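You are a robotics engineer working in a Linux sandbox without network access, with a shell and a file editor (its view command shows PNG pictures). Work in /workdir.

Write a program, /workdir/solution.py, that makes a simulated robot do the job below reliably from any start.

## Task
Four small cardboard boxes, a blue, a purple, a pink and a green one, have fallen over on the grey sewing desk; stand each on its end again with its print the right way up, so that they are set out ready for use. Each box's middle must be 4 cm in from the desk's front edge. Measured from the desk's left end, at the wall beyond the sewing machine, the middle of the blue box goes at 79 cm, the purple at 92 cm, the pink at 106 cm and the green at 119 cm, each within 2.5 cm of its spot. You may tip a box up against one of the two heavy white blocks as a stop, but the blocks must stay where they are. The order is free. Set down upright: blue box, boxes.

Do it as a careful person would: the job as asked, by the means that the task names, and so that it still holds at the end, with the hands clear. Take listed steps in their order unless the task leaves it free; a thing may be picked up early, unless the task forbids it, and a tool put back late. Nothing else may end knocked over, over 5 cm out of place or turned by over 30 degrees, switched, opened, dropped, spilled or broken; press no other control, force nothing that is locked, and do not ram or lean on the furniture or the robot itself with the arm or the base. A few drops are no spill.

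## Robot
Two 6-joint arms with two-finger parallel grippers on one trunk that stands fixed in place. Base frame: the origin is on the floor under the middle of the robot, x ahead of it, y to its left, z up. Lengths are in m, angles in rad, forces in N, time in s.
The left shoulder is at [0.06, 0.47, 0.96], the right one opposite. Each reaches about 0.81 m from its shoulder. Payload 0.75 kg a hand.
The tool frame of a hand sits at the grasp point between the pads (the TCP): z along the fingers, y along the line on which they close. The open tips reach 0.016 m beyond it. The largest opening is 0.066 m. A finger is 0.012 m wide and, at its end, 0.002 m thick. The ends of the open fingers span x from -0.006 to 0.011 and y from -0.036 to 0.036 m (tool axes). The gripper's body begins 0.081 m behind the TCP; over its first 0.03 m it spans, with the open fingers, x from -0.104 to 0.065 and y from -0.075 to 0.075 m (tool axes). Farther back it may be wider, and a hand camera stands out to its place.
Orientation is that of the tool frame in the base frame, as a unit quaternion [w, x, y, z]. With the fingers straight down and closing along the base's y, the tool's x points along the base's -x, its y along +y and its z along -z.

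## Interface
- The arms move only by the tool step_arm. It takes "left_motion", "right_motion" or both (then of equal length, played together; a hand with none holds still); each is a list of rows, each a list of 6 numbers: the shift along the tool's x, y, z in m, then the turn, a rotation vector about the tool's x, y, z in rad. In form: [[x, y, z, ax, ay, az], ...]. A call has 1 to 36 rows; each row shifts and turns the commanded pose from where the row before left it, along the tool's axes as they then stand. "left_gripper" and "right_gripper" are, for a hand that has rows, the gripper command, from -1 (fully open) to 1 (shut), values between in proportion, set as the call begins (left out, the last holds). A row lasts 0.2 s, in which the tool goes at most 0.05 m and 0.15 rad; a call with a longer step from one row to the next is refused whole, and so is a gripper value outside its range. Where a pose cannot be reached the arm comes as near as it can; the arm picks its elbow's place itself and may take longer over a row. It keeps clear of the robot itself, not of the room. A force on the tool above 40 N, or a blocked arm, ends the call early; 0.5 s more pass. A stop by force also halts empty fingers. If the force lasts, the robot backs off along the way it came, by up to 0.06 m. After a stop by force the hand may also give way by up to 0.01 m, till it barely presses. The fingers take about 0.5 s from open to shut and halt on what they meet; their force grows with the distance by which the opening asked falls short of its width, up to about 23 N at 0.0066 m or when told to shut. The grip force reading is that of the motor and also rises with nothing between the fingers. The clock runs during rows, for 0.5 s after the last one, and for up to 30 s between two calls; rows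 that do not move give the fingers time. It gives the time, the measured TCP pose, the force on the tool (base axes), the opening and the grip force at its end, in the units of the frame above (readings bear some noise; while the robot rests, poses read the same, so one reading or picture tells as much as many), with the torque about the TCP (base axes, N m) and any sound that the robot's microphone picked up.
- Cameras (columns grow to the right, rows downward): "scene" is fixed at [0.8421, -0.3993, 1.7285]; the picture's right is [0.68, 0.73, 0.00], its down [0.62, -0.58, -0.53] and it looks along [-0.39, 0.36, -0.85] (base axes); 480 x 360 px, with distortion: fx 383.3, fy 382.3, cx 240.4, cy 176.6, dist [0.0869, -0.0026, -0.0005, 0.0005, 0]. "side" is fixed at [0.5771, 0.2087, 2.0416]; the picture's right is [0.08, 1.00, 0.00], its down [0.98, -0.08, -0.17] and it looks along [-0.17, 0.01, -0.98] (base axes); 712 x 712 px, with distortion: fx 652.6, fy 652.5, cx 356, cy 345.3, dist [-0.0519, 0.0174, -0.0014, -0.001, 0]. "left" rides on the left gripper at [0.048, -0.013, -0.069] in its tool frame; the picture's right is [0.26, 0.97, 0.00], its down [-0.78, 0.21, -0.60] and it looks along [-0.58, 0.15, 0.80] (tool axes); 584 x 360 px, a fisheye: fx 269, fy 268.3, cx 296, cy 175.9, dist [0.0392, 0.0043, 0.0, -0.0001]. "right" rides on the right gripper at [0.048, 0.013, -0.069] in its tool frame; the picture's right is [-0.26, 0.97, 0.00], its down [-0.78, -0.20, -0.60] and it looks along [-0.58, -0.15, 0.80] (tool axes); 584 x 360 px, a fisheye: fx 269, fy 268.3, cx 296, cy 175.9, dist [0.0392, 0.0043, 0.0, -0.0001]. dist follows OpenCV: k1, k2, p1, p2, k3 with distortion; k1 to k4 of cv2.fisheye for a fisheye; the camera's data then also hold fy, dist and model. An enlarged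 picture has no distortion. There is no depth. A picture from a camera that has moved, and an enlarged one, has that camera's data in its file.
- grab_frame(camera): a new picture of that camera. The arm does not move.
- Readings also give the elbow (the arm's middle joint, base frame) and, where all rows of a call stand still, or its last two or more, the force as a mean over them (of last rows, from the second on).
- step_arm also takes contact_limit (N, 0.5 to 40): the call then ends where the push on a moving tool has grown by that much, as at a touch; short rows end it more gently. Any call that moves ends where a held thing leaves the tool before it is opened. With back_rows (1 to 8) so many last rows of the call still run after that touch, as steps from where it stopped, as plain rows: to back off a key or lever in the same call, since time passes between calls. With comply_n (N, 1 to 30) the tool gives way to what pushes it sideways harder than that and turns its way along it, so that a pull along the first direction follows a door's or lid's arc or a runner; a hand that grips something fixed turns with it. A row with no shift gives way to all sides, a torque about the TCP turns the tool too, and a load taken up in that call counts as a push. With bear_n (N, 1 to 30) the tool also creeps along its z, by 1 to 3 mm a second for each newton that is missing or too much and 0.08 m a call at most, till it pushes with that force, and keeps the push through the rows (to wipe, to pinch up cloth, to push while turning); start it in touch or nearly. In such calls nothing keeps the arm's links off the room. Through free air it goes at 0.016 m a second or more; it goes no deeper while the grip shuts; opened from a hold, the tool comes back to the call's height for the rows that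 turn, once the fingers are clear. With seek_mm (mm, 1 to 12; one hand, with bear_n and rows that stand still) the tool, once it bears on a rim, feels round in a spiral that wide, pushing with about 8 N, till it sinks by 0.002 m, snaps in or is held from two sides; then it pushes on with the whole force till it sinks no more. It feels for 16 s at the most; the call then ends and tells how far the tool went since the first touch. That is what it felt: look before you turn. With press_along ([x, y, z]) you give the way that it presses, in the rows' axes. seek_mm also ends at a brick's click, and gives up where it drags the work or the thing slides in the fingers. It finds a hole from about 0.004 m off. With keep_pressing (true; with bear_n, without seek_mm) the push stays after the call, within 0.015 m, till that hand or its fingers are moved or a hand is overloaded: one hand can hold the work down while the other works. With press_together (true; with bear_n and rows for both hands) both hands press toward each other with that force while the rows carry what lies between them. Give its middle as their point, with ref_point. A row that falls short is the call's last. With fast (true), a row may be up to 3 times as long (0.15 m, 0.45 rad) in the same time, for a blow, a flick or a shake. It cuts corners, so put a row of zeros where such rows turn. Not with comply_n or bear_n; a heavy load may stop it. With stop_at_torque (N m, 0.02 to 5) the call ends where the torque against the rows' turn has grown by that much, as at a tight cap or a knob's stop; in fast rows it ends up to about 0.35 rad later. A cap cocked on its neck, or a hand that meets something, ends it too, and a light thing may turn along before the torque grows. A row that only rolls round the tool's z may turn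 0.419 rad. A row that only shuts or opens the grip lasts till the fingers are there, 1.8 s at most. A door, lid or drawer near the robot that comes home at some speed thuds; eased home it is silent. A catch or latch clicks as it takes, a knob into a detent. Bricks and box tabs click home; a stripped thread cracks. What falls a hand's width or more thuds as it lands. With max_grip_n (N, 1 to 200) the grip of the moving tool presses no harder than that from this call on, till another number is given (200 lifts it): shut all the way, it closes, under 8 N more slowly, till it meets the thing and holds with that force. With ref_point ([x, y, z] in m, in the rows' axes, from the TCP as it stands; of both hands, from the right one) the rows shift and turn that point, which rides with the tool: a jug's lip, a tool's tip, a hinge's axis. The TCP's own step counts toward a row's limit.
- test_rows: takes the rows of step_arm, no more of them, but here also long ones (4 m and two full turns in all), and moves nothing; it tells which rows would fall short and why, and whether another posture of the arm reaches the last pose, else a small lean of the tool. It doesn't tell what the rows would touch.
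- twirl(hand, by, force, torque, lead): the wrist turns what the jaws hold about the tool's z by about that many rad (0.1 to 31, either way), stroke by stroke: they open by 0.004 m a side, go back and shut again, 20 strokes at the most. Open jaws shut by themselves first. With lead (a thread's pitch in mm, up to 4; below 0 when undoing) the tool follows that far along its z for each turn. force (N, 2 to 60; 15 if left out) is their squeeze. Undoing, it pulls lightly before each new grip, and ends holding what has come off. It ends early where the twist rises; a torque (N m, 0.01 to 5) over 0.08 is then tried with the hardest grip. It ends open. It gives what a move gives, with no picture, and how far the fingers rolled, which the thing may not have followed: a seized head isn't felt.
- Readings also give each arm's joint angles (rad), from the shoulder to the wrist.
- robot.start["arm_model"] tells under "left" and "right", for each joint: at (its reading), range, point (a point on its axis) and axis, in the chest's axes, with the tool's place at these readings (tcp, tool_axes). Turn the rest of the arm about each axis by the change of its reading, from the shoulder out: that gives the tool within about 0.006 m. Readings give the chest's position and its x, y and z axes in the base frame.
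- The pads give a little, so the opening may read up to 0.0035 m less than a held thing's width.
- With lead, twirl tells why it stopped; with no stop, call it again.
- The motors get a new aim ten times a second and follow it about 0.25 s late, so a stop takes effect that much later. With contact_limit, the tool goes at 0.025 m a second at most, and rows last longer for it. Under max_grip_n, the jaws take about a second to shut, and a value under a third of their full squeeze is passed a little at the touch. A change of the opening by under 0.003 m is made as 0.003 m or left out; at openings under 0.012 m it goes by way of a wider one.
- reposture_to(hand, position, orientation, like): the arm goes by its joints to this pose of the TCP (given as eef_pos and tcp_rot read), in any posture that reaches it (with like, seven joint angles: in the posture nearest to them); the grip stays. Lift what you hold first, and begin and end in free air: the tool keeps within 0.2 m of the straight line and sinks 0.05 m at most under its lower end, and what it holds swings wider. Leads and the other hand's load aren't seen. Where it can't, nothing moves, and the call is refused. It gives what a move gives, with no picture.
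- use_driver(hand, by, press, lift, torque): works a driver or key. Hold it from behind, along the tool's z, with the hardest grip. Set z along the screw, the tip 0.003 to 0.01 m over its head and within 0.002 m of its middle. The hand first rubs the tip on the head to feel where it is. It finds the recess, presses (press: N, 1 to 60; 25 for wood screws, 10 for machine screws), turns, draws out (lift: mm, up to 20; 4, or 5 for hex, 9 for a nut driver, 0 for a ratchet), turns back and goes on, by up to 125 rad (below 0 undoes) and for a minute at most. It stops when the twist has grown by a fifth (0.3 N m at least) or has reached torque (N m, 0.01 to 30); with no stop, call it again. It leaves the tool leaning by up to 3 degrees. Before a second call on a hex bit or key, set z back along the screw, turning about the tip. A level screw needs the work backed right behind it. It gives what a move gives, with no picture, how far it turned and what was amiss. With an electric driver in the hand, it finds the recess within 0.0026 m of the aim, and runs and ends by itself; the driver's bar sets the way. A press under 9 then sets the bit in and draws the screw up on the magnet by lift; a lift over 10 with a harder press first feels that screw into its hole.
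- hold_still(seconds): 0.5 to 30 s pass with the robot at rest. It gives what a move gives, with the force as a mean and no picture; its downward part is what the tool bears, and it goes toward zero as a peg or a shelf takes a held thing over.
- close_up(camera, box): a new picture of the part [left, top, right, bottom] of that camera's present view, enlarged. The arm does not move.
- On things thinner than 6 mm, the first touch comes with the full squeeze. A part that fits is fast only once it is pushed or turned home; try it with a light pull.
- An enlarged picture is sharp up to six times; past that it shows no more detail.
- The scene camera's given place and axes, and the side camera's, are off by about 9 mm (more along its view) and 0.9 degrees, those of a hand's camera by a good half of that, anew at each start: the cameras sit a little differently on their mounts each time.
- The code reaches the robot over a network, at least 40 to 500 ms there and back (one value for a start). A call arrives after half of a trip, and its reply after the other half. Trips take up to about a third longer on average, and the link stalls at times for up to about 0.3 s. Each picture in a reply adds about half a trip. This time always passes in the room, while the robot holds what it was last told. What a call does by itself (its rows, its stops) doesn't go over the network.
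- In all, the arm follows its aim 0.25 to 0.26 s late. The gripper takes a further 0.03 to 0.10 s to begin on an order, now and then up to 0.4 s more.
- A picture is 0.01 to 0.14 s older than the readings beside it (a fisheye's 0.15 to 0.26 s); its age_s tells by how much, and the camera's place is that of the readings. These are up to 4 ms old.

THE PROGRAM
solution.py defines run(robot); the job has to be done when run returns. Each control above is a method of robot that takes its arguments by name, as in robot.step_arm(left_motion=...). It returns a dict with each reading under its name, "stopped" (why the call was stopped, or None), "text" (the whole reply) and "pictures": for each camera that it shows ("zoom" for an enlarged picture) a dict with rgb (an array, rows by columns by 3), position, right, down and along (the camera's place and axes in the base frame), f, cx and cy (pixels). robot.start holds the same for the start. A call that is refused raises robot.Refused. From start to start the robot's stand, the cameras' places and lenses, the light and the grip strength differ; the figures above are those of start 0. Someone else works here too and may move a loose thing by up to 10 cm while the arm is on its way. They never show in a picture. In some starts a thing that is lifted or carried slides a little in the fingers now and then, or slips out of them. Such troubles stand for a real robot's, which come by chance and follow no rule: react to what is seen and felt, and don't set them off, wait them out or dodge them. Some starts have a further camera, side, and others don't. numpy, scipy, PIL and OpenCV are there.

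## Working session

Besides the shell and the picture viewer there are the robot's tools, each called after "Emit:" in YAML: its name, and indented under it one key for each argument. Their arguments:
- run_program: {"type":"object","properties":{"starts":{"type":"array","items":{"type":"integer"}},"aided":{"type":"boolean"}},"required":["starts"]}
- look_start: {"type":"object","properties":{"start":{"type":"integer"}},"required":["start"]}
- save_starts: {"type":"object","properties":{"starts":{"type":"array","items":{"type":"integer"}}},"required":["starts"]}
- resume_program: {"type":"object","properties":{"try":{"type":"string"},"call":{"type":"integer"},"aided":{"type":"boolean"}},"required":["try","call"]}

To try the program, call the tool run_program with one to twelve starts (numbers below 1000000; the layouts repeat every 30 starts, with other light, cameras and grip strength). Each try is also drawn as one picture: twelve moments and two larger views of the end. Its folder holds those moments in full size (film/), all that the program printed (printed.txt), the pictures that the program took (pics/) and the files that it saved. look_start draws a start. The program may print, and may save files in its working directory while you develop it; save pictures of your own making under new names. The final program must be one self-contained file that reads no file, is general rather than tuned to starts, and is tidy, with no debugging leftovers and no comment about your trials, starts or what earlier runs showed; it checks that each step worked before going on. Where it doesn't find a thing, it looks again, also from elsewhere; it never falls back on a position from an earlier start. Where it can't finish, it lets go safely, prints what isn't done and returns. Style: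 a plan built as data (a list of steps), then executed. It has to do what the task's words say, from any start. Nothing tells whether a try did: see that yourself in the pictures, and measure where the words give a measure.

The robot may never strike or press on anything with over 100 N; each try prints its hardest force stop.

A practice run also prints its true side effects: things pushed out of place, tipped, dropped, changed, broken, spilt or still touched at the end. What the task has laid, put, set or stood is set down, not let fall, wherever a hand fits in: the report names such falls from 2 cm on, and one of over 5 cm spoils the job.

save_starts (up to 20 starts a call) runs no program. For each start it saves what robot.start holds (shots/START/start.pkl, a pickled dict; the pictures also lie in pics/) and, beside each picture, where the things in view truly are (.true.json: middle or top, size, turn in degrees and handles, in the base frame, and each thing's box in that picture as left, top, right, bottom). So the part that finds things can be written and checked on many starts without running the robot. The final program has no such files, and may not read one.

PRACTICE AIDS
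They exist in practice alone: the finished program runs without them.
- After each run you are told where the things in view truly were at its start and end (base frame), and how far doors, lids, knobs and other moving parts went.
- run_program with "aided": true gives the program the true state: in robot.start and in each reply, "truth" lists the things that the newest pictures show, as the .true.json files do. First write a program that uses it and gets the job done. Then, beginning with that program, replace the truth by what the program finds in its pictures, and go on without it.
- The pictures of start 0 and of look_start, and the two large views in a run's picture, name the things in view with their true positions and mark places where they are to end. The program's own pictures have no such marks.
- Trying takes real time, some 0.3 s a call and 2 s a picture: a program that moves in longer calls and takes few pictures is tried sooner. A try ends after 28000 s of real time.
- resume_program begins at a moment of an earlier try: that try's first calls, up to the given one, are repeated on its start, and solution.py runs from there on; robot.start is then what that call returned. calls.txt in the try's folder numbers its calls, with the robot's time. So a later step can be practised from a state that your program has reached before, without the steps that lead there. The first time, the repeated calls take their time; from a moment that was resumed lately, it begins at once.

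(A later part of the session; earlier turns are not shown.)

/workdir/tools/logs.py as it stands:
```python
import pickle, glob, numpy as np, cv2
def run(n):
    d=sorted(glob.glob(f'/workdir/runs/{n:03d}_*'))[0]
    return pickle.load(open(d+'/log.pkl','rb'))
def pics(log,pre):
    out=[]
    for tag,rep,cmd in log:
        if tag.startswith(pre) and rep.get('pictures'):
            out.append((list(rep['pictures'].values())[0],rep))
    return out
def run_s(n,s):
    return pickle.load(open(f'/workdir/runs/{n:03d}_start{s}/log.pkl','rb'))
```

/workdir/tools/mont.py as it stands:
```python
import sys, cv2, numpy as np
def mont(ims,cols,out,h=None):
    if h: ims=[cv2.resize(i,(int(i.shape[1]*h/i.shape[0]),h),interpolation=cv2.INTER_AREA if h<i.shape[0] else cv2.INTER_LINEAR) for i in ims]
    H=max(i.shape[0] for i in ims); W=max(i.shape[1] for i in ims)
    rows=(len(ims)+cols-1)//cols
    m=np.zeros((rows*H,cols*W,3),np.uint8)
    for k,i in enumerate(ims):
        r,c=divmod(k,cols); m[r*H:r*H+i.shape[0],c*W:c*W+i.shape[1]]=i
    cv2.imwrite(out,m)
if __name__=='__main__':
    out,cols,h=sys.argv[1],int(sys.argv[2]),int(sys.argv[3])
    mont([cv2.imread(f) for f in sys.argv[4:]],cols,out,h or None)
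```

View /workdir/view/a.png

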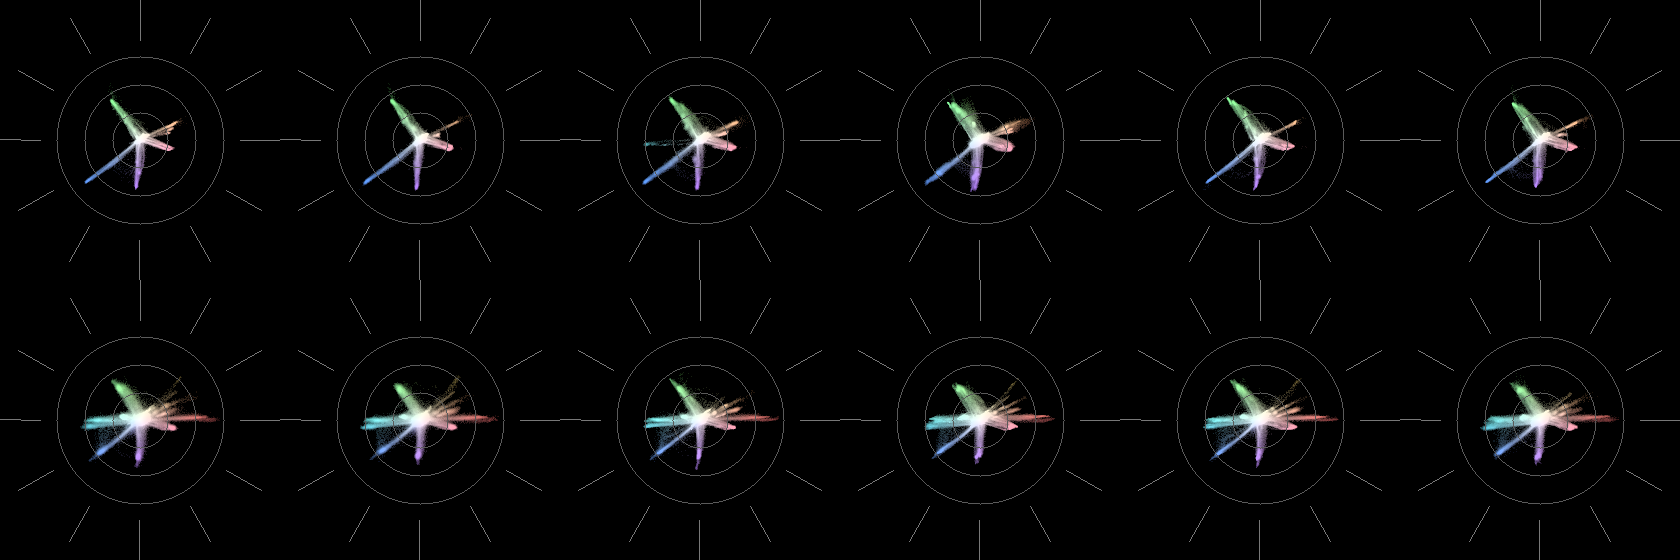

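View /workdir/view/b.png

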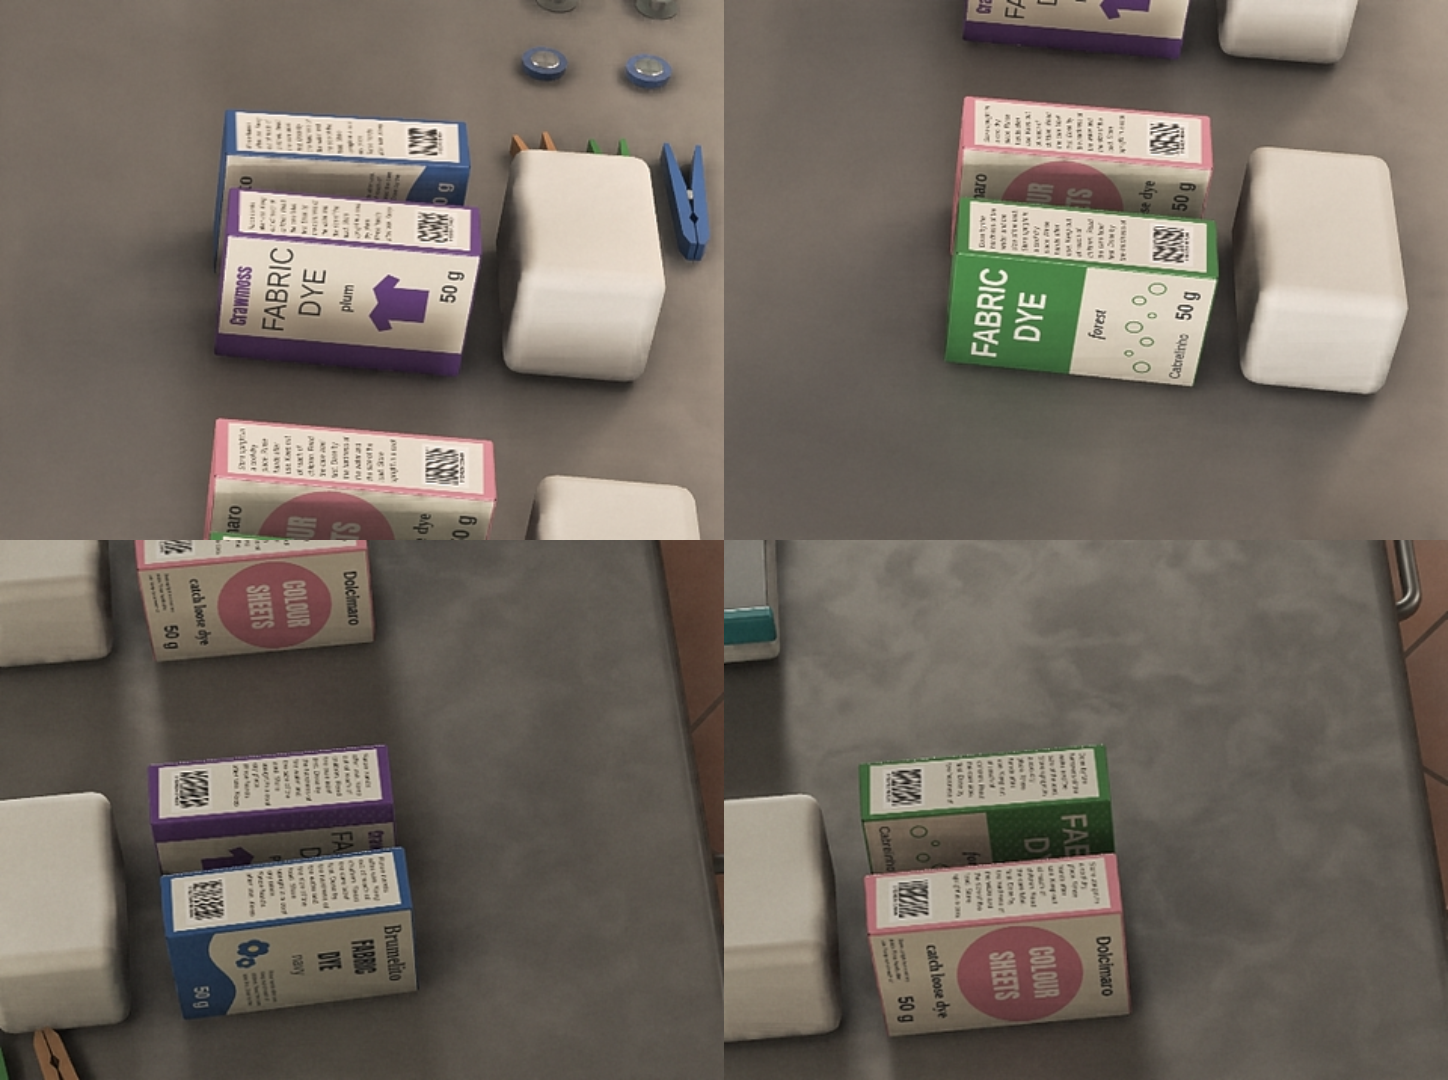

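```bash
cd /workdir; python3 - <<'E'
import sys; sys.path.insert(0,'/workdir/tools')
from logs import *; from mont import mont
im=cv2.imread('/workdir/view/b.png')
Q={'blue':[(413,906),(417,990),(176,1019),(164,933)],'purple':[(214,354),(226,231),(481,254),(460,375)],'pink':[(1125,908),(1130,1014),(889,1036),(868,933)],'green':[(946,361),(951,253),(1218,279),(1193,386)]}
outs=[]
def rect(im,q,w):
    H=cv2.getPerspectiveTransform(np.float32(q),np.float32([(40,40),(40+w*5,40),(40+w*5,565),(40,565)]))
    o=cv2.warpPerspective(im,H,(430,605),flags=cv2.INTER_CUBIC)
    for x in range(0,w+1,10): cv2.line(o,(40+x*5,30),(40+x*5,575),(0,255,255),1) if x in(0,w) else [cv2.circle(o,(40+x*5,40+y*5),1,(0,0,255),-1) for y in range(0,106,10)]
    for y in range(0,106,10): cv2.putText(o,str(y),(2,45+y*5),0,0.45,(255,255,255),1)
    return o
for k,q in Q.items(): outs.append(rect(im,q,70))
st,log=run_s(5,1)
c=pics(log,'pair')[2][0]; z=c['rgb'][:,:,::-1]
mont(outs,4,'/workdir/view/a.png'); cv2.imwrite('/workdir/view/c.png',cv2.resize(z[150:560,150:560],None,fx=2,fy=2,interpolation=cv2.INTER_CUBIC))
E
```

```text
(no output)
```

View /workdir/view/a.png

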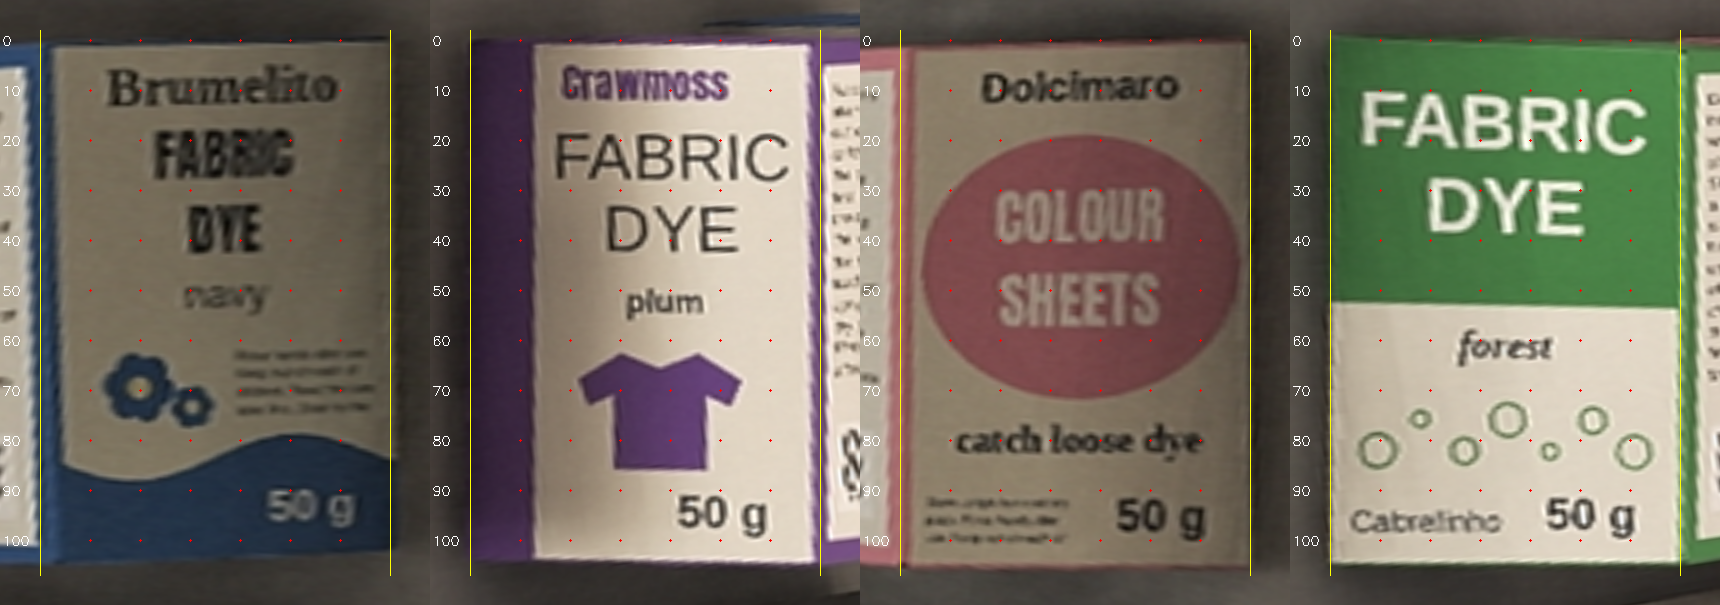

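View /workdir/view/c.png

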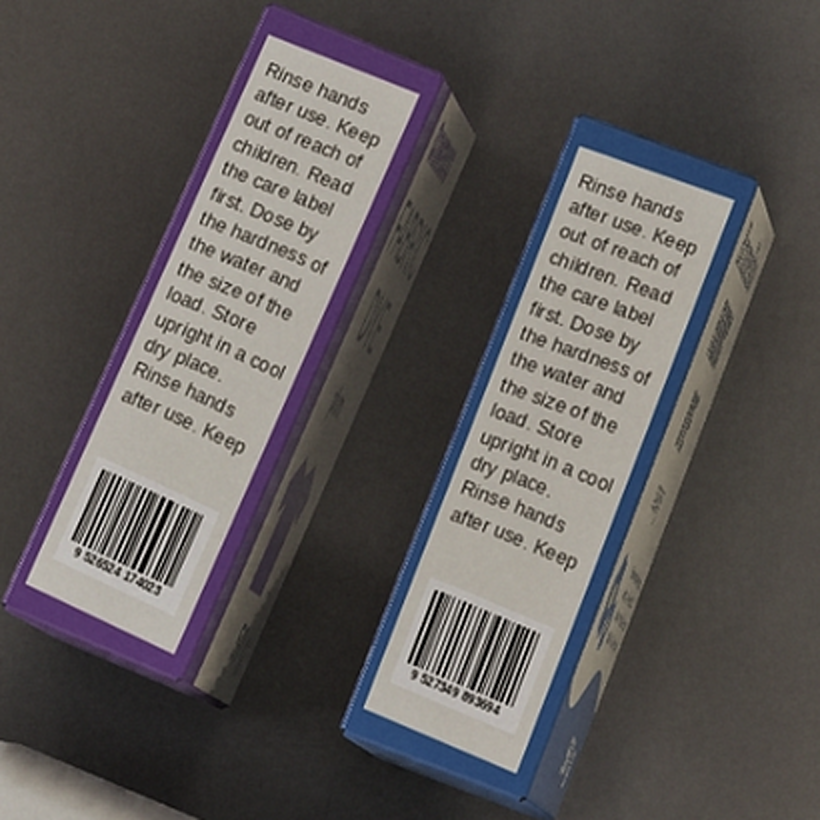

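```bash
cd /workdir; mkdir -p src; cat > src/a_geometry.py <<'E'
"""Stand four fallen boxes upright along the front edge of the sewing desk.

The boxes are found by fitting a model of their shape and print to the cameras' pictures.
Each one is gripped across its thickness with a leaning hand, turned upright in the air
and set down on its spot, which is measured from the desk's front edge and left end.
"""
from dataclasses import dataclass
from functools import lru_cache

import cv2
import numpy as np
from scipy import ndimage
from scipy.spatial.transform import Rotation

# The job: distances in m from the desk's left end and from its front edge.
FROM_LEFT_END = {"blue": 0.79, "purple": 0.92, "pink": 1.06, "green": 1.19}
FROM_FRONT_EDGE = 0.04

# A box's frame: x across its width, y through its thickness, z toward the top of its print.
BOX_HALF = np.array([0.070, 0.032, 0.105]) / 2
BLOCK_HALF = np.array([0.060, 0.090, 0.060]) / 2
USUAL_DESK_HEIGHT = 0.72
UP = np.array([0.0, 0.0, 1.0])


# ---------------------------------------------------------------- poses (4 x 4 matrices)

def frame(position=(0, 0, 0), turn=(0, 0, 0)):
    """A pose from a position and a rotation vector or matrix."""
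    pose = np.eye(4)
    turn = np.asarray(turn, float)
    pose[:3, :3] = turn if turn.ndim == 2 else cv2.Rodrigues(turn)[0]
    pose[:3, 3] = position
    return pose


def inverse(pose):
    return frame(-pose[:3, 3] @ pose[:3, :3], pose[:3, :3].T)


def apply(pose, points):
    return np.asarray(points) @ pose[:3, :3].T + pose[:3, 3]


def rotation_vector(matrix):
    return Rotation.from_matrix(matrix[:3, :3]).as_rotvec()


def nudged(pose, shift=(0, 0, 0), turn=(0, 0, 0)):
    """The pose shifted, and turned about its own origin, along the outer frame's axes."""
    return frame(pose[:3, 3] + shift, frame(turn=turn)[:3, :3] @ pose[:3, :3])


def difference(pose, other):
    """The shift and turn with which nudged() takes other to pose."""
    return pose[:3, 3] - other[:3, 3], rotation_vector(pose[:3, :3] @ other[:3, :3].T)


def unit(vector):
    return vector / np.linalg.norm(vector, axis=-1, keepdims=True)


def spun(angle, lie=np.eye(3)):
    """The orientation lie, turned about the vertical."""
    return frame(turn=(0, 0, angle))[:3, :3] @ lie


# The ways a box can rest: its orientation, and the turn after which it looks the same again.
LIES = {
    "upright": (np.eye(3), np.pi),
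    "upside down": (np.diag([-1.0, 1.0, -1.0]), np.pi),
    "on its side": (frame(turn=(0, -np.pi / 2, 0))[:3, :3], 2 * np.pi),
    "flat": (frame(turn=(np.pi / 2, 0, 0))[:3, :3], 2 * np.pi),
}


def lie_of(box):
    axis = np.argmax(np.abs(box[2, :3]))
    return ("on its side", "flat", "upright" if box[2, 2] > 0 else "upside down")[axis]


def half_height(pose, half=BOX_HALF):
    return np.abs(pose[2, :3]) @ half


def resting(x, y, orientation, level, half=BOX_HALF):
    """The pose of a body that rests on the given level with its middle over (x, y)."""
    return frame((x, y, level + np.abs(orientation[2]) @ half), orientation)


def corners(pose, half=BOX_HALF):
    return apply(pose, np.array(list(np.ndindex(2, 2, 2))) * 2 * half - half)

E
cat > src/b_print.py <<'E'

# ---------------------------------------------------------------- what the boxes look like

def oblong(left, top, right, bottom):
    return [(left, top), (right, top), (right, bottom), (left, bottom)]


def oval(x, y, rx, ry):
    return [(x + rx * np.cos(a), y + ry * np.sin(a)) for a in np.arange(24) * np.pi / 12]


# Hue in degrees and strength of each box's colour against the grey desk.
INKS = {"blue": (218, 0.48), "purple": (266, 0.33), "pink": (346, 0.22), "green": (124, 0.33)}

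# The coloured shapes on the white wide faces, in mm from the print's top left corner.
WIDE_PRINT = {
    "blue": [[(0, 84), (8, 87.5), (17, 88), (26, 86.5), (35, 83), (44, 79.5), (52, 78.5),
              (61, 80.5), (70, 84), (70, 105), (0, 105)], oval(17.5, 69, 6.5, 6.5)],
    "purple": [oblong(0, 0, 12.6, 105),
               [(22, 68), (30, 62.5), (38, 66), (46, 62.5), (55, 68), (52, 73), (47.5, 71),
                (47.5, 86), (29, 86), (29, 71), (25, 73)]],
    "pink": [oval(35, 45, 32, 26.3)],
    "green": [oblong(0, 0, 70, 52.5)],
}
# The ends and narrow faces are coloured; a narrow face has a white label, barcode at the foot.
LABEL = oblong(2.6, 5.2, 29.4, 99.8)
BARCODE = (8, 80, 24, 90)
DOTS_PER_MM = 4


@lru_cache(maxsize=None)
def wrapper(colour):
    """A wide and a narrow face side by side, 1 where they are coloured and 0 where white."""
    def painted(width, shapes):
        face = np.zeros((105 * DOTS_PER_MM, width * DOTS_PER_MM), np.uint8)
        for shape in shapes:
            cv2.fillPoly(face, [np.int32(np.round(np.array(shape) * DOTS_PER_MM))], 1)
        return face
    return np.hstack([painted(70, WIDE_PRINT[colour]), 1 - painted(32, [LABEL])])


def ink_at(colour, points, axis):
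    """Whether the box is coloured at these points of its own frame, on faces across axis."""
    x, y, z = np.moveaxis(points * 1000, -1, 0)
    across = np.where(axis == 1, np.clip(35 - np.sign(y) * x, 0, 69.9), np.clip(86 + y, 70, 101.9))
    down = np.clip(52.5 - z, 0, 104.9)
    dots = wrapper(colour)[np.int32(down * DOTS_PER_MM), np.int32(across * DOTS_PER_MM)]
    return np.where(axis == 2, 1, dots)


def on_narrow_face(spots, side):
    across, down = np.transpose(spots) / 1000
    return np.column_stack([np.full_like(down, side * BOX_HALF[0]), across - BOX_HALF[1],
                            BOX_HALF[2] - down])


def on_wide_face(spots, side):
    across, down = np.transpose(spots) / 1000
    return np.column_stack([side * (BOX_HALF[0] - across), np.full_like(down, side * BOX_HALF[1]),
                            BOX_HALF[2] - down])


@lru_cache(maxsize=None)
def outline(colour):
    """Points along the box's edges and the borders of its print, with the lines' directions."""
    loops = [place(shape, side) for side in (-1, 1) for place, shapes in
             ((on_narrow_face, [LABEL]), (on_wide_face, WIDE_PRINT[colour])) for shape in shapes]
    lines = [(a, b) for loop in loops for a, b in zip(loop, np.roll(loop, -1, axis=0))
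             if np.isclose(np.abs(a + b) / 2, BOX_HALF).sum() < 2]
    ends = corners(np.eye(4))
    lines += [(a, b) for a in ends for b in ends if (b > a).sum() == 1 and (b >= a).all()]
    points, directions = [], []
    for a, b in lines:
        count = max(1, int(np.linalg.norm(b - a) / 0.003))
        points += [a + (b - a) * (k + 0.5) / count for k in range(count)]
        directions += [unit(b - a)] * count
    return np.array(points), np.array(directions)


def cast(origin, rays, pose, half=BOX_HALF):
    """Where rays meet a cuboid: distance (inf for a miss), point in its frame, face's axis."""
    start, way = apply(inverse(pose), origin), rays @ pose[:3, :3] + 1e-12
    near, far = (-np.sign(way) * half - start) / way, (np.sign(way) * half - start) / way
    distance = near.max(axis=-1)
    met = (distance < far.min(axis=-1)) & (distance > 0)
    point = np.clip(start + way * distance[..., None], -half, half)
    return np.where(met, distance, np.inf), point, near.argmax(axis=-1)

E
cat > src/c_view.py <<'E'

# ---------------------------------------------------------------- pictures

class View:
    """A picture with its camera's pose and lens."""

    def __init__(self, picture, correction=np.eye(4)):
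        axes = np.column_stack([picture[key] for key in ("right", "down", "along")])
        self.pose = correction @ frame(picture["position"], Rotation.from_matrix(axes).as_matrix())
        self.focal = np.array([picture["f"], picture.get("fy", picture["f"])])
        self.centre = np.array([picture["cx"], picture["cy"]])
        self.fisheye = picture.get("model") == "fisheye"
        self.bend = np.array(picture.get("dist", (0, 0))[:2])
        rgb = cv2.GaussianBlur(np.float32(picture["rgb"]), (0, 0), 0.7) + 4
        self.size = np.array(rgb.shape[1::-1])
        self.rgb = rgb / self.colour_cast(rgb)
        self.light = self.rgb.mean(axis=2)
        red, green, blue = np.moveaxis(self.rgb, 2, 0) / (self.light + 8)
        self.chroma = (2 * red - green - blue) / 3 + 1j * (green - blue) / np.sqrt(3)
        self.hidden = np.zeros(self.light.shape, np.float32)
        self.tints = {}

    @staticmethod
    def colour_cast(rgb):
        """The commonest colour, which is the grey of the desk and the robot."""
        logs = np.log(rgb[::4, ::4].reshape(-1, 3))
        logs = logs[logs.mean(axis=1) > np.log(35)]
        logs -= logs.mean(axis=1, keepdims=True)
        grey = np.zeros(3)
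        for spread in (0.2, 0.1, 0.06):
            weights = np.exp(-np.sum((logs - grey) ** 2, axis=1) / spread ** 2) + 1e-9
            grey = weights @ logs / weights.sum()
        return np.float32(np.exp(grey))

    @property
    def eye(self):
        return self.pose[:3, 3]

    def tint(self, colour):
        """For each pixel, how much of a box's colour it has, from 0 to about 1."""
        if colour not in self.tints:
            hue, strength = INKS[colour]
            chroma = self.chroma * np.exp(-1j * np.radians(hue))
            stray = np.maximum(np.abs(chroma.imag) - 0.015 - 0.06 * chroma.real, 0)
            self.tints[colour] = np.float32(np.clip((chroma.real - 2.2 * stray) / strength, 0, 1))
        return self.tints[colour]

    def stretch(self, radius):
        return 1 + self.bend[0] * radius ** 2 + self.bend[1] * radius ** 4

    def project(self, points, pose=None):
        local = apply(inverse(self.pose if pose is None else pose), points)
        side = np.linalg.norm(local[..., :2], axis=-1) + 1e-12
        if self.fisheye:
            radius = np.arctan2(side, local[..., 2])
        else:
            radius = side / np.maximum(local[..., 2], 1e-3)
        scale = radius * self.stretch(radius) / side
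        return self.centre + self.focal * local[..., :2] * scale[..., None]

    def rays(self, pixels):
        flat = (pixels - self.centre) / self.focal
        bent = radius = np.linalg.norm(flat, axis=-1, keepdims=True) + 1e-12
        for _ in range(4):
            radius = bent / self.stretch(radius)
        angle = radius if self.fisheye else np.arctan(radius)
        local = np.concatenate([flat / bent * np.sin(angle), np.cos(angle)], axis=-1)
        return local @ self.pose[:3, :3].T

    def on_level(self, pixels, level):
        """The points at the given height that these pixels show."""
        rays = self.rays(pixels)
        return self.eye + rays * (level - self.eye[2]) / np.minimum(rays[..., 2:], -1e-6)

    def sample(self, image, pixels):
        return ndimage.map_coordinates(image, [pixels[..., 1], pixels[..., 0]], order=1,
                                       mode="nearest")

    def shows(self, pixels):
        inside = ((pixels > 2) & (pixels < self.size - 3)).all(axis=-1)
        return inside & (self.sample(self.hidden, pixels) < 0.5)

    def pixel_size(self, point):
        return np.linalg.norm(point - self.eye) / self.focal[0]

    def cover(self, rays, bodies):
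        """The distance along each ray to the nearest of these (pose, half size) bodies."""
        distances = [cast(self.eye, rays, pose, half)[0] for pose, half in bodies]
        return np.min(distances + [np.full(rays.shape[:-1], np.inf)], axis=0)

    def draw(self, pixels, colour, box, others=()):
        """At these pixels: where the box would be seen, coloured, and hidden by others."""
        rays = self.rays(pixels)
        distance, point, axis = cast(self.eye, rays, box)
        cover = self.cover(rays, others)
        seen = distance < cover
        return seen, seen * ink_at(colour, point, axis), cover < distance


def bodies_of(boxes, but=None):
    return [(box, BOX_HALF) for colour, box in boxes.items() if colour != but]


def find_borders(view, colour, box, others, reach):
    """Pair the box's outline with colour borders in the picture, up to reach pixels away.

    Gives the outline's points in the box's frame, their normals in the picture, the pixels
    found for them, and how many points should have been visible.
    """
    points, directions = outline(colour)
    world = apply(box, points)
    pixels = view.project(world)
    along = unit(view.project(apply(box, points + 1e-4 * directions)) - pixels + 1e-9)
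    normals = along[:, ::-1] * (1, -1)
    sides = view.draw(pixels + np.array([-1.0, 1.0])[:, None, None] * normals, colour, box, others)[1]
    normals *= (sides[1] - sides[0])[:, None]
    away = np.linalg.norm(world - view.eye, axis=1)
    clear = view.cover(unit(world - view.eye), [(box, BOX_HALF * 0.998), *others]) > away
    keep = (sides[0] != sides[1]) & clear & view.shows(pixels)
    points, normals, pixels = points[keep], normals[keep], pixels[keep]
    steps = np.arange(-reach - 1.0, reach + 1.1, 0.5)
    profile = view.sample(view.tint(colour), pixels[:, None] + steps[:, None] * normals[:, None])
    rise = profile[:, 4:] - profile[:, :-4]
    steps = steps[2:-2]
    best = np.argmax(rise * np.exp(-0.5 * (steps / reach) ** 2), axis=1)
    peak = rise[np.arange(len(best)), best]
    weights = np.maximum(rise - 0.6 * peak[:, None], 0) * (np.abs(steps - steps[best, None]) < 1.6)
    found = pixels + normals * (weights @ steps / (weights.sum(axis=1) + 1e-9))[:, None]
    good = (peak > 0.12) & view.shows(found)
    return points[good], normals[good], found[good], len(good)


def align(views, scene, spreads, reaches, fixed=()):
    """Fit a few numbers so that the boxes' outlines fall on the borders in the pictures.

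    scene(numbers) gives the cameras' poses and the boxes; spreads are the numbers' likely
    sizes; reaches are the search widths in pixels, one for each round.
    Gives the numbers and, for each box, the share of its outline that was met.
    """
    spreads = np.asarray(spreads, float)
    numbers = np.zeros(len(spreads))
    for reach in reaches:
        cameras, boxes = scene(numbers)
        pairs = []
        for index, view in enumerate(views):
            view.pose = cameras[index]
            for colour, box in boxes.items():
                others = bodies_of(boxes, but=colour) + list(fixed)
                pairs.append((index, colour, *find_borders(view, colour, box, others, reach)))

        def misses(trial):
            cameras, boxes = scene(trial)
            return [np.sum(normals * (views[index].project(apply(boxes[colour], points),
                                                           cameras[index]) - found), axis=1)
                    for index, colour, points, normals, found, _ in pairs]

        miss = np.concatenate(misses(numbers))
        slopes = np.column_stack([(np.concatenate(misses(numbers + step)) - miss) * 1e3
                                  for step in np.diag(spreads) * 1e-3])
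        step = np.zeros(len(spreads))
        for scale in (reach, reach / 2, reach / 4, reach / 4):
            weights = 1 / (1 + ((miss + slopes @ step) / max(scale, 0.7)) ** 2) / (2 + reach) ** 2
            step = -np.linalg.solve(slopes.T @ (slopes * weights[:, None]) + np.eye(len(step)),
                                    slopes.T @ (miss * weights) + numbers / spreads)
        numbers = numbers + step * spreads
    cameras, boxes = scene(numbers)
    for view, camera in zip(views, cameras):
        view.pose = camera
    met = {colour: np.array([0.0, 1e-9]) for colour in boxes}
    for (_, colour, *_, count), miss in zip(pairs, misses(numbers)):
        met[colour] += np.sum(np.abs(miss) < 1.3), count
    return numbers, {colour: good / max(count, 25) for colour, (good, count) in met.items()}

E
cat > tools/dev.py <<'E'
import glob, sys, types, pickle, json, time
sys.path.insert(0,'/workdir/tools')
import numpy as np, cv2
from mont import mont
from logs import *
np.set_printoptions(precision=3,suppress=True,linewidth=200)
def source(): return '\n'.join(open(f).read() for f in sorted(glob.glob('/workdir/src/*.py')))
S=types.ModuleType('S'); sys.modules['S']=S; open('/tmp/S.py','w').write(source()); exec(compile(source(),'/tmp/S.py','exec'),S.__dict__)
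def desk_of(truth):
    d=[t for t in truth if t['name']=='desk front'][0]['top']; return d[0]-0.13,d[1]+0.81
def start_boxes(ex,ey):
    L=S.LIES['on its side'][0]
    return {c:S.resting(ex+x,ey-y,S.spun(np.radians(a),L),0.72) for c,x,y,a in(('blue',0.197,0.864,2),('purple',0.2,0.92,0),('pink',0.2,1.06,0),('green',0.199,1.12,-2))}
def start_blocks(ex,ey): return [(S.resting(ex+0.3,ey-y,np.eye(3),0.72,S.BLOCK_HALF),S.BLOCK_HALF) for y in(0.89,1.09)]
def overlay(view,boxes,k=2,fixed=()):
    im=cv2.resize(np.clip(view.rgb[:,:,::-1],0,255).astype(np.uint8),None,fx=k,fy=k)
    for c,b in boxes.items():
        pts,n,f,_=S.find_borders(view,c,b,S.bodies_of(boxes,c)+list(fixed),2)
        P=S.apply(b,S.outline(c)[0]); vis=view.cover(S.unit(P-view.eye),[(b,S.BOX_HALF*0.998)])>np.linalg.norm(P-view.eye,axis=1)
        for u in view.project(P[vis]): cv2.circle(im,tuple(np.int32(np.clip((u+.5)*k,-99,9999))),1,(0,0,255),-1)
        for u in view.project(S.apply(b,pts)): cv2.circle(im,tuple(np.int32((u+.5)*k)),1,(0,255,255),-1)
    return im
E
python3 - <<'E'
import sys; sys.path.insert(0,'/workdir/tools')
from dev import *
ims=[]
for s in (0,1,2,7,12,20):
    st,log=run_s(5,s); ex,ey=desk_of(st['truth']); B=start_boxes(ex,ey)
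    for c,rep in pics(log,'view')[:3]:
        v=S.View(c); t=np.stack([v.tint('blue')+v.tint('purple')*0.7,v.tint('green')+v.tint('pink')*0.5,v.tint('pink')+v.tint('purple')*0.7],-1)
        if s in(0,12): ims.append(np.uint8(np.clip(t,0,1)*255))
    for c,rep in pics(log,'all')[:1]:
        v=S.View(c); t=np.stack([v.tint('blue')+v.tint('purple')*0.7,v.tint('green')+v.tint('pink')*0.5,v.tint('pink')+v.tint('purple')*0.7],-1)
        ims.append(np.uint8(np.clip(t,0,1)*255))
mont(ims,4,'/workdir/view/a.png',300)
E
```

```text
(no output)
```

View /workdir/view/a.png

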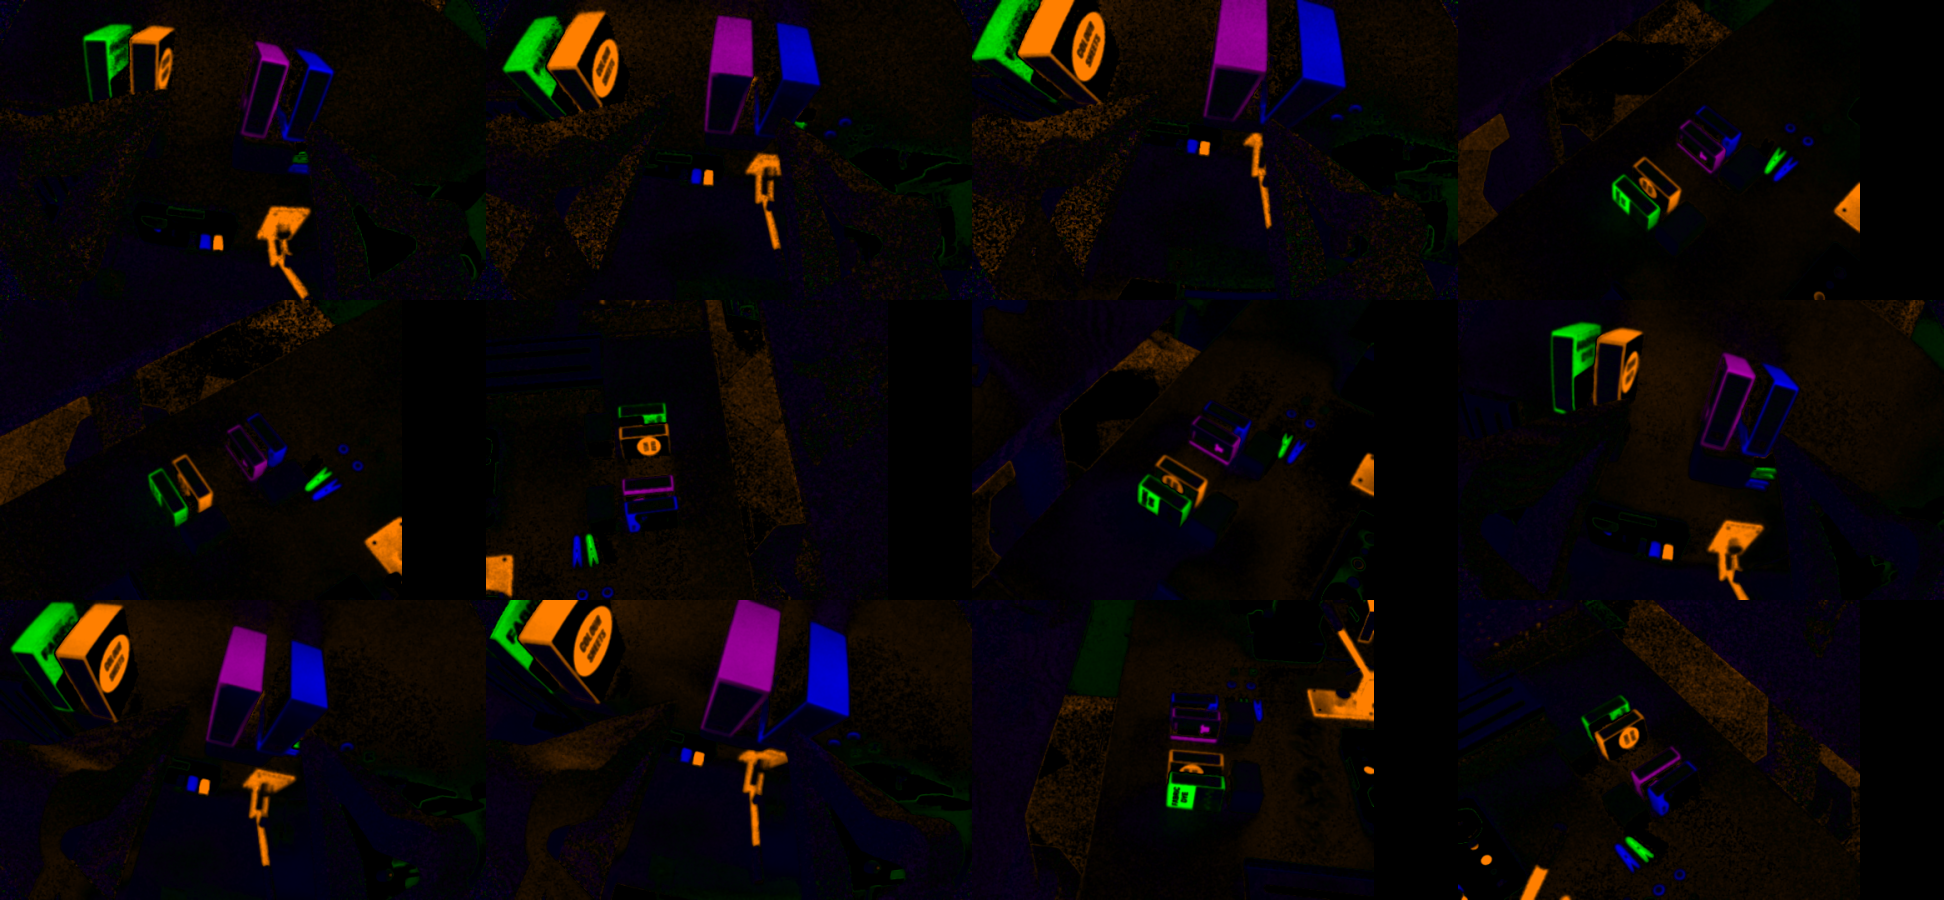

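```bash
cd /workdir; python3 - <<'E'
import re
s=open('src/c_view.py').read()
s=s.replace("""            self.tints[colour] = np.float32(np.clip((chroma.real - 2.2 * stray) / strength, 0, 1))
""","""            share = (chroma.real - 2.2 * stray) / strength
            too_strong = np.clip(4 * (chroma.real / strength - 1.3), 0, 1)
            self.tints[colour] = np.float32(np.clip(share, 0, 1) * (1 - too_strong))
""")
s+='''
def aim_roughly(view, boxes, limit):
    """Turn the camera by up to limit (rad) so that the boxes' colours fall where they are seen."""
    pixels = np.dstack(np.meshgrid(np.arange(0, view.size[0], 4.0), np.arange(0, view.size[1], 4.0)))
    steps = np.linspace(-limit, limit, 2 * int(limit / 0.025) + 3)
    turns = np.array([(a, b, c) for a in steps for b in steps for c in steps[::2] * 0.7])
    turns = Rotation.from_rotvec(turns @ view.pose[:3, :3].T).as_matrix()
    scores = np.zeros(len(turns))
    for colour, box in boxes.items():
        ink = np.float32(view.draw(pixels, colour, box, bodies_of(boxes, but=colour))[1])
        weights = cv2.GaussianBlur(ink, (0, 0), 0.7) - 0.8 * cv2.GaussianBlur(ink, (0, 0), 3)
        chosen = np.flatnonzero(np.abs(weights) > 0.04)
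        stride = len(chosen) // 500 + 1
        chosen = chosen[::stride]
        rays = view.rays(pixels.reshape(-1, 2)[chosen])
        moved = view.project(view.eye + rays @ turns)
        tint = np.pad(cv2.GaussianBlur(view.tint(colour) * (1 - view.hidden), (0, 0), 2.5), 1)
        spots = np.int32(np.clip(moved + 1.5, 0, view.size + 1))
        scores += stride * tint[spots[..., 1], spots[..., 0]] @ weights.ravel()[chosen]
    return frame(view.eye, turns[np.argmax(scores)] @ view.pose[:3, :3])

'''
open('src/c_view.py','w').write(s)
E
cat > tools/t_hand.py <<'E'
import sys; sys.path.insert(0,'/workdir/tools')
from dev import *
ims=[]
for n,s in [(4,0)]+[(5,s) for s in (1,2,7,12,20)]:
    st,log=run_s(n,s); ex,ey=desk_of(run_s(5,s)[0]['truth']); B=start_boxes(ex,ey); K=start_blocks(ex,ey)
    last=None
    for tag,rep,cmd in log:
        if 'left_eef_pos' in rep: last=rep
        if not tag.startswith('view'): continue
        h='left' if tag=='viewL' else 'right'
        v=S.View(rep['pictures'][h]); P0=v.pose.copy(); t0=time.time()
        P=S.aim_roughly(v,B,0.17); t1=time.time()
        x,met=S.align([v],lambda x:([S.nudged(P,x[:3],x[3:])],B),[0.015]*3+[0.06]*3,[10,6,4,3,2,2],K)
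        q=last[h+'_tcp_rot']; T=S.frame(last[h+'_eef_pos'],S.Rotation.from_quat(q,scalar_first=True).as_matrix())
        Tt=v.pose@S.inverse(P0)@T
        d,w=S.difference(Tt,T); dc,_=S.difference(v.pose,P0)
        if max(met.values())>0.6:
            print(s,h[0],'q',np.round(np.array(last[h+'_joint angles'])[[0,1,3,4,5,6]],1),'dTCP',np.round(d*1000).astype(int),'dcam',np.round(dc*1000).astype(int),'w',np.round(np.degrees(w),1),'wtool',np.round(np.degrees(w@T[:3,:3]),1),'met',np.round(list(met.values()),1))
        if s in(2,) : ims.append(overlay(v,B,fixed=K))
print(t1-t0,time.time()-t1)
mont(ims[:4],2,'/workdir/view/a.png',560)
E
python3 tools/t_hand.py
```

```text
0 l q [0.6 0.7 1.  0.  1.4 0.6] dTCP [0 3 4] dcam [-4  2  2] w [ 3.7 -1.9 -4.2] wtool [-3.7 -1.9  4.2] met [0.6 0.5 0.4 0.3]
0 l q [0.7 0.6 1.1 0.  1.4 0.7] dTCP [3 2 6] dcam [0 1 4] w [ 3.9 -1.4 -4.4] wtool [-4.  -1.4  4.3] met [0.6 0.6 0.3 0.3]
0 l q [ 1.   0.6  1.8 -1.2  0.7  1.9] dTCP [ -2 -10   6] dcam [-4 -3  0] w [ 4.  -3.5 -5.1] wtool [ 0.8 -3.5  6.4] met [0.2 0.6 0.2 0.3]
0 l q [ 0.7  0.8  0.9  0.   1.5 -0.3] dTCP [5 3 5] dcam [5 2 5] w [ 3.2 -2.1 -4.3] wtool [-3.4  1.7  4.4] met [0.7 0.5 0.5 0.5]
0 l q [0.5 0.4 1.5 0.  1.2 1.5] dTCP [2 3 8] dcam [-1  1  6] w [ 2.6  0.5 -4.6] wtool [-1.8 -1.9  4.6] met [0.6 0.2 0.  0. ]
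0 r q [0.8 1.  0.3 0.  1.8 0.8] dTCP [-4  9 -2] dcam [-5  7 -2] w [ 3.4 -0.8 -2.4] wtool [-3.4 -0.8  2.3] met [0.6 0.4 0.6 0.6]
0 r q [ 0.7  1.2  0.3  0.   1.7 -0.9] dTCP [-1  6 -3] dcam [-3  4 -5] w [ 2.4 -0.5 -2.4] wtool [ 0.6 -2.4  2.4] met [0.6 0.2 0.6 0.5]
1 r q [ 1.1  0.6  1.3 -0.6  1.   1.4] dTCP [ 3  4 -2] dcam [ 3  6 -1] w [ 0.9  0.6 -1.8] wtool [0.2 0.6 2. ] met [0.2 0.2 0.6 0.6]
2 l q [ 1.1  0.5  1.6 -0.6  0.9  1.4] dTCP [-3 -8  6] dcam [-5 -5  3] w [ 1.7 -2.6 -3.1] wtool [ 0.1 -2.6  3.5] met [0.3 0.6 0.5 0.6]
2 l q [ 1.1  0.6  1.6 -0.9  0.8  1.7] dTCP [ -6 -11   6] dcam [-7 -6  2] w [ 1.4 -2.6 -3.5] wtool [ 1.3 -2.6  3.6] met [0.3 0.6 0.5 0.5]
2 r q [0.8 0.7 0.8 0.  1.6 0.8] dTCP [ 2  0 -1] dcam [ 1 -1 -2] w [-2.  -0.2  3.6] wtool [ 2.  -0.1 -3.6] met [0.5 0.3 0.5 0.6]
2 r q [ 1.   0.5  1.6 -0.6  0.9  1.4] dTCP [2 4 1] dcam [1 1 0] w [-3.3 -0.6  3.8] wtool [ 1.  -0.8 -4.9] met [0.4 0.2 0.6 0.5]
2 r q [ 1.1  0.6  1.6 -0.9  0.8  1.7] dTCP [1 6 2] dcam [ 0  2 -1] w [-3.6 -1.1  3.6] wtool [ 0.4 -1.1 -5. ] met [0.4 0.2 0.7 0.4]
12 r q [ 1.1  0.7  1.4 -0.8  0.9  1.6] dTCP [  4 -19  -6] dcam [  6 -14  -2] w [-1.7  3.3 -2.7] wtool [3.1 3.3 1. ] met [0.1 0.2 0.6 0.5]
20 l q [ 1.   0.5  1.6 -0.6  0.9  1.4] dTCP [ 7 -4 -3] dcam [ 6 -2 -5] w [ 1.3 -1.5 -2.4] wtool [ 0.1 -1.5  2.8] met [0.3 0.5 0.6 0.6]
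20 r q [ 0.8  0.7  0.8 -0.   1.6  0.8] dTCP [ 2  7 -3] dcam [ 1  7 -3] w [ 2.3 -1.1 -2.7] wtool [-2.3 -1.2  2.7] met [0.6 0.3 0.6 0.6]
0.2581164836883545 0.05850958824157715
```

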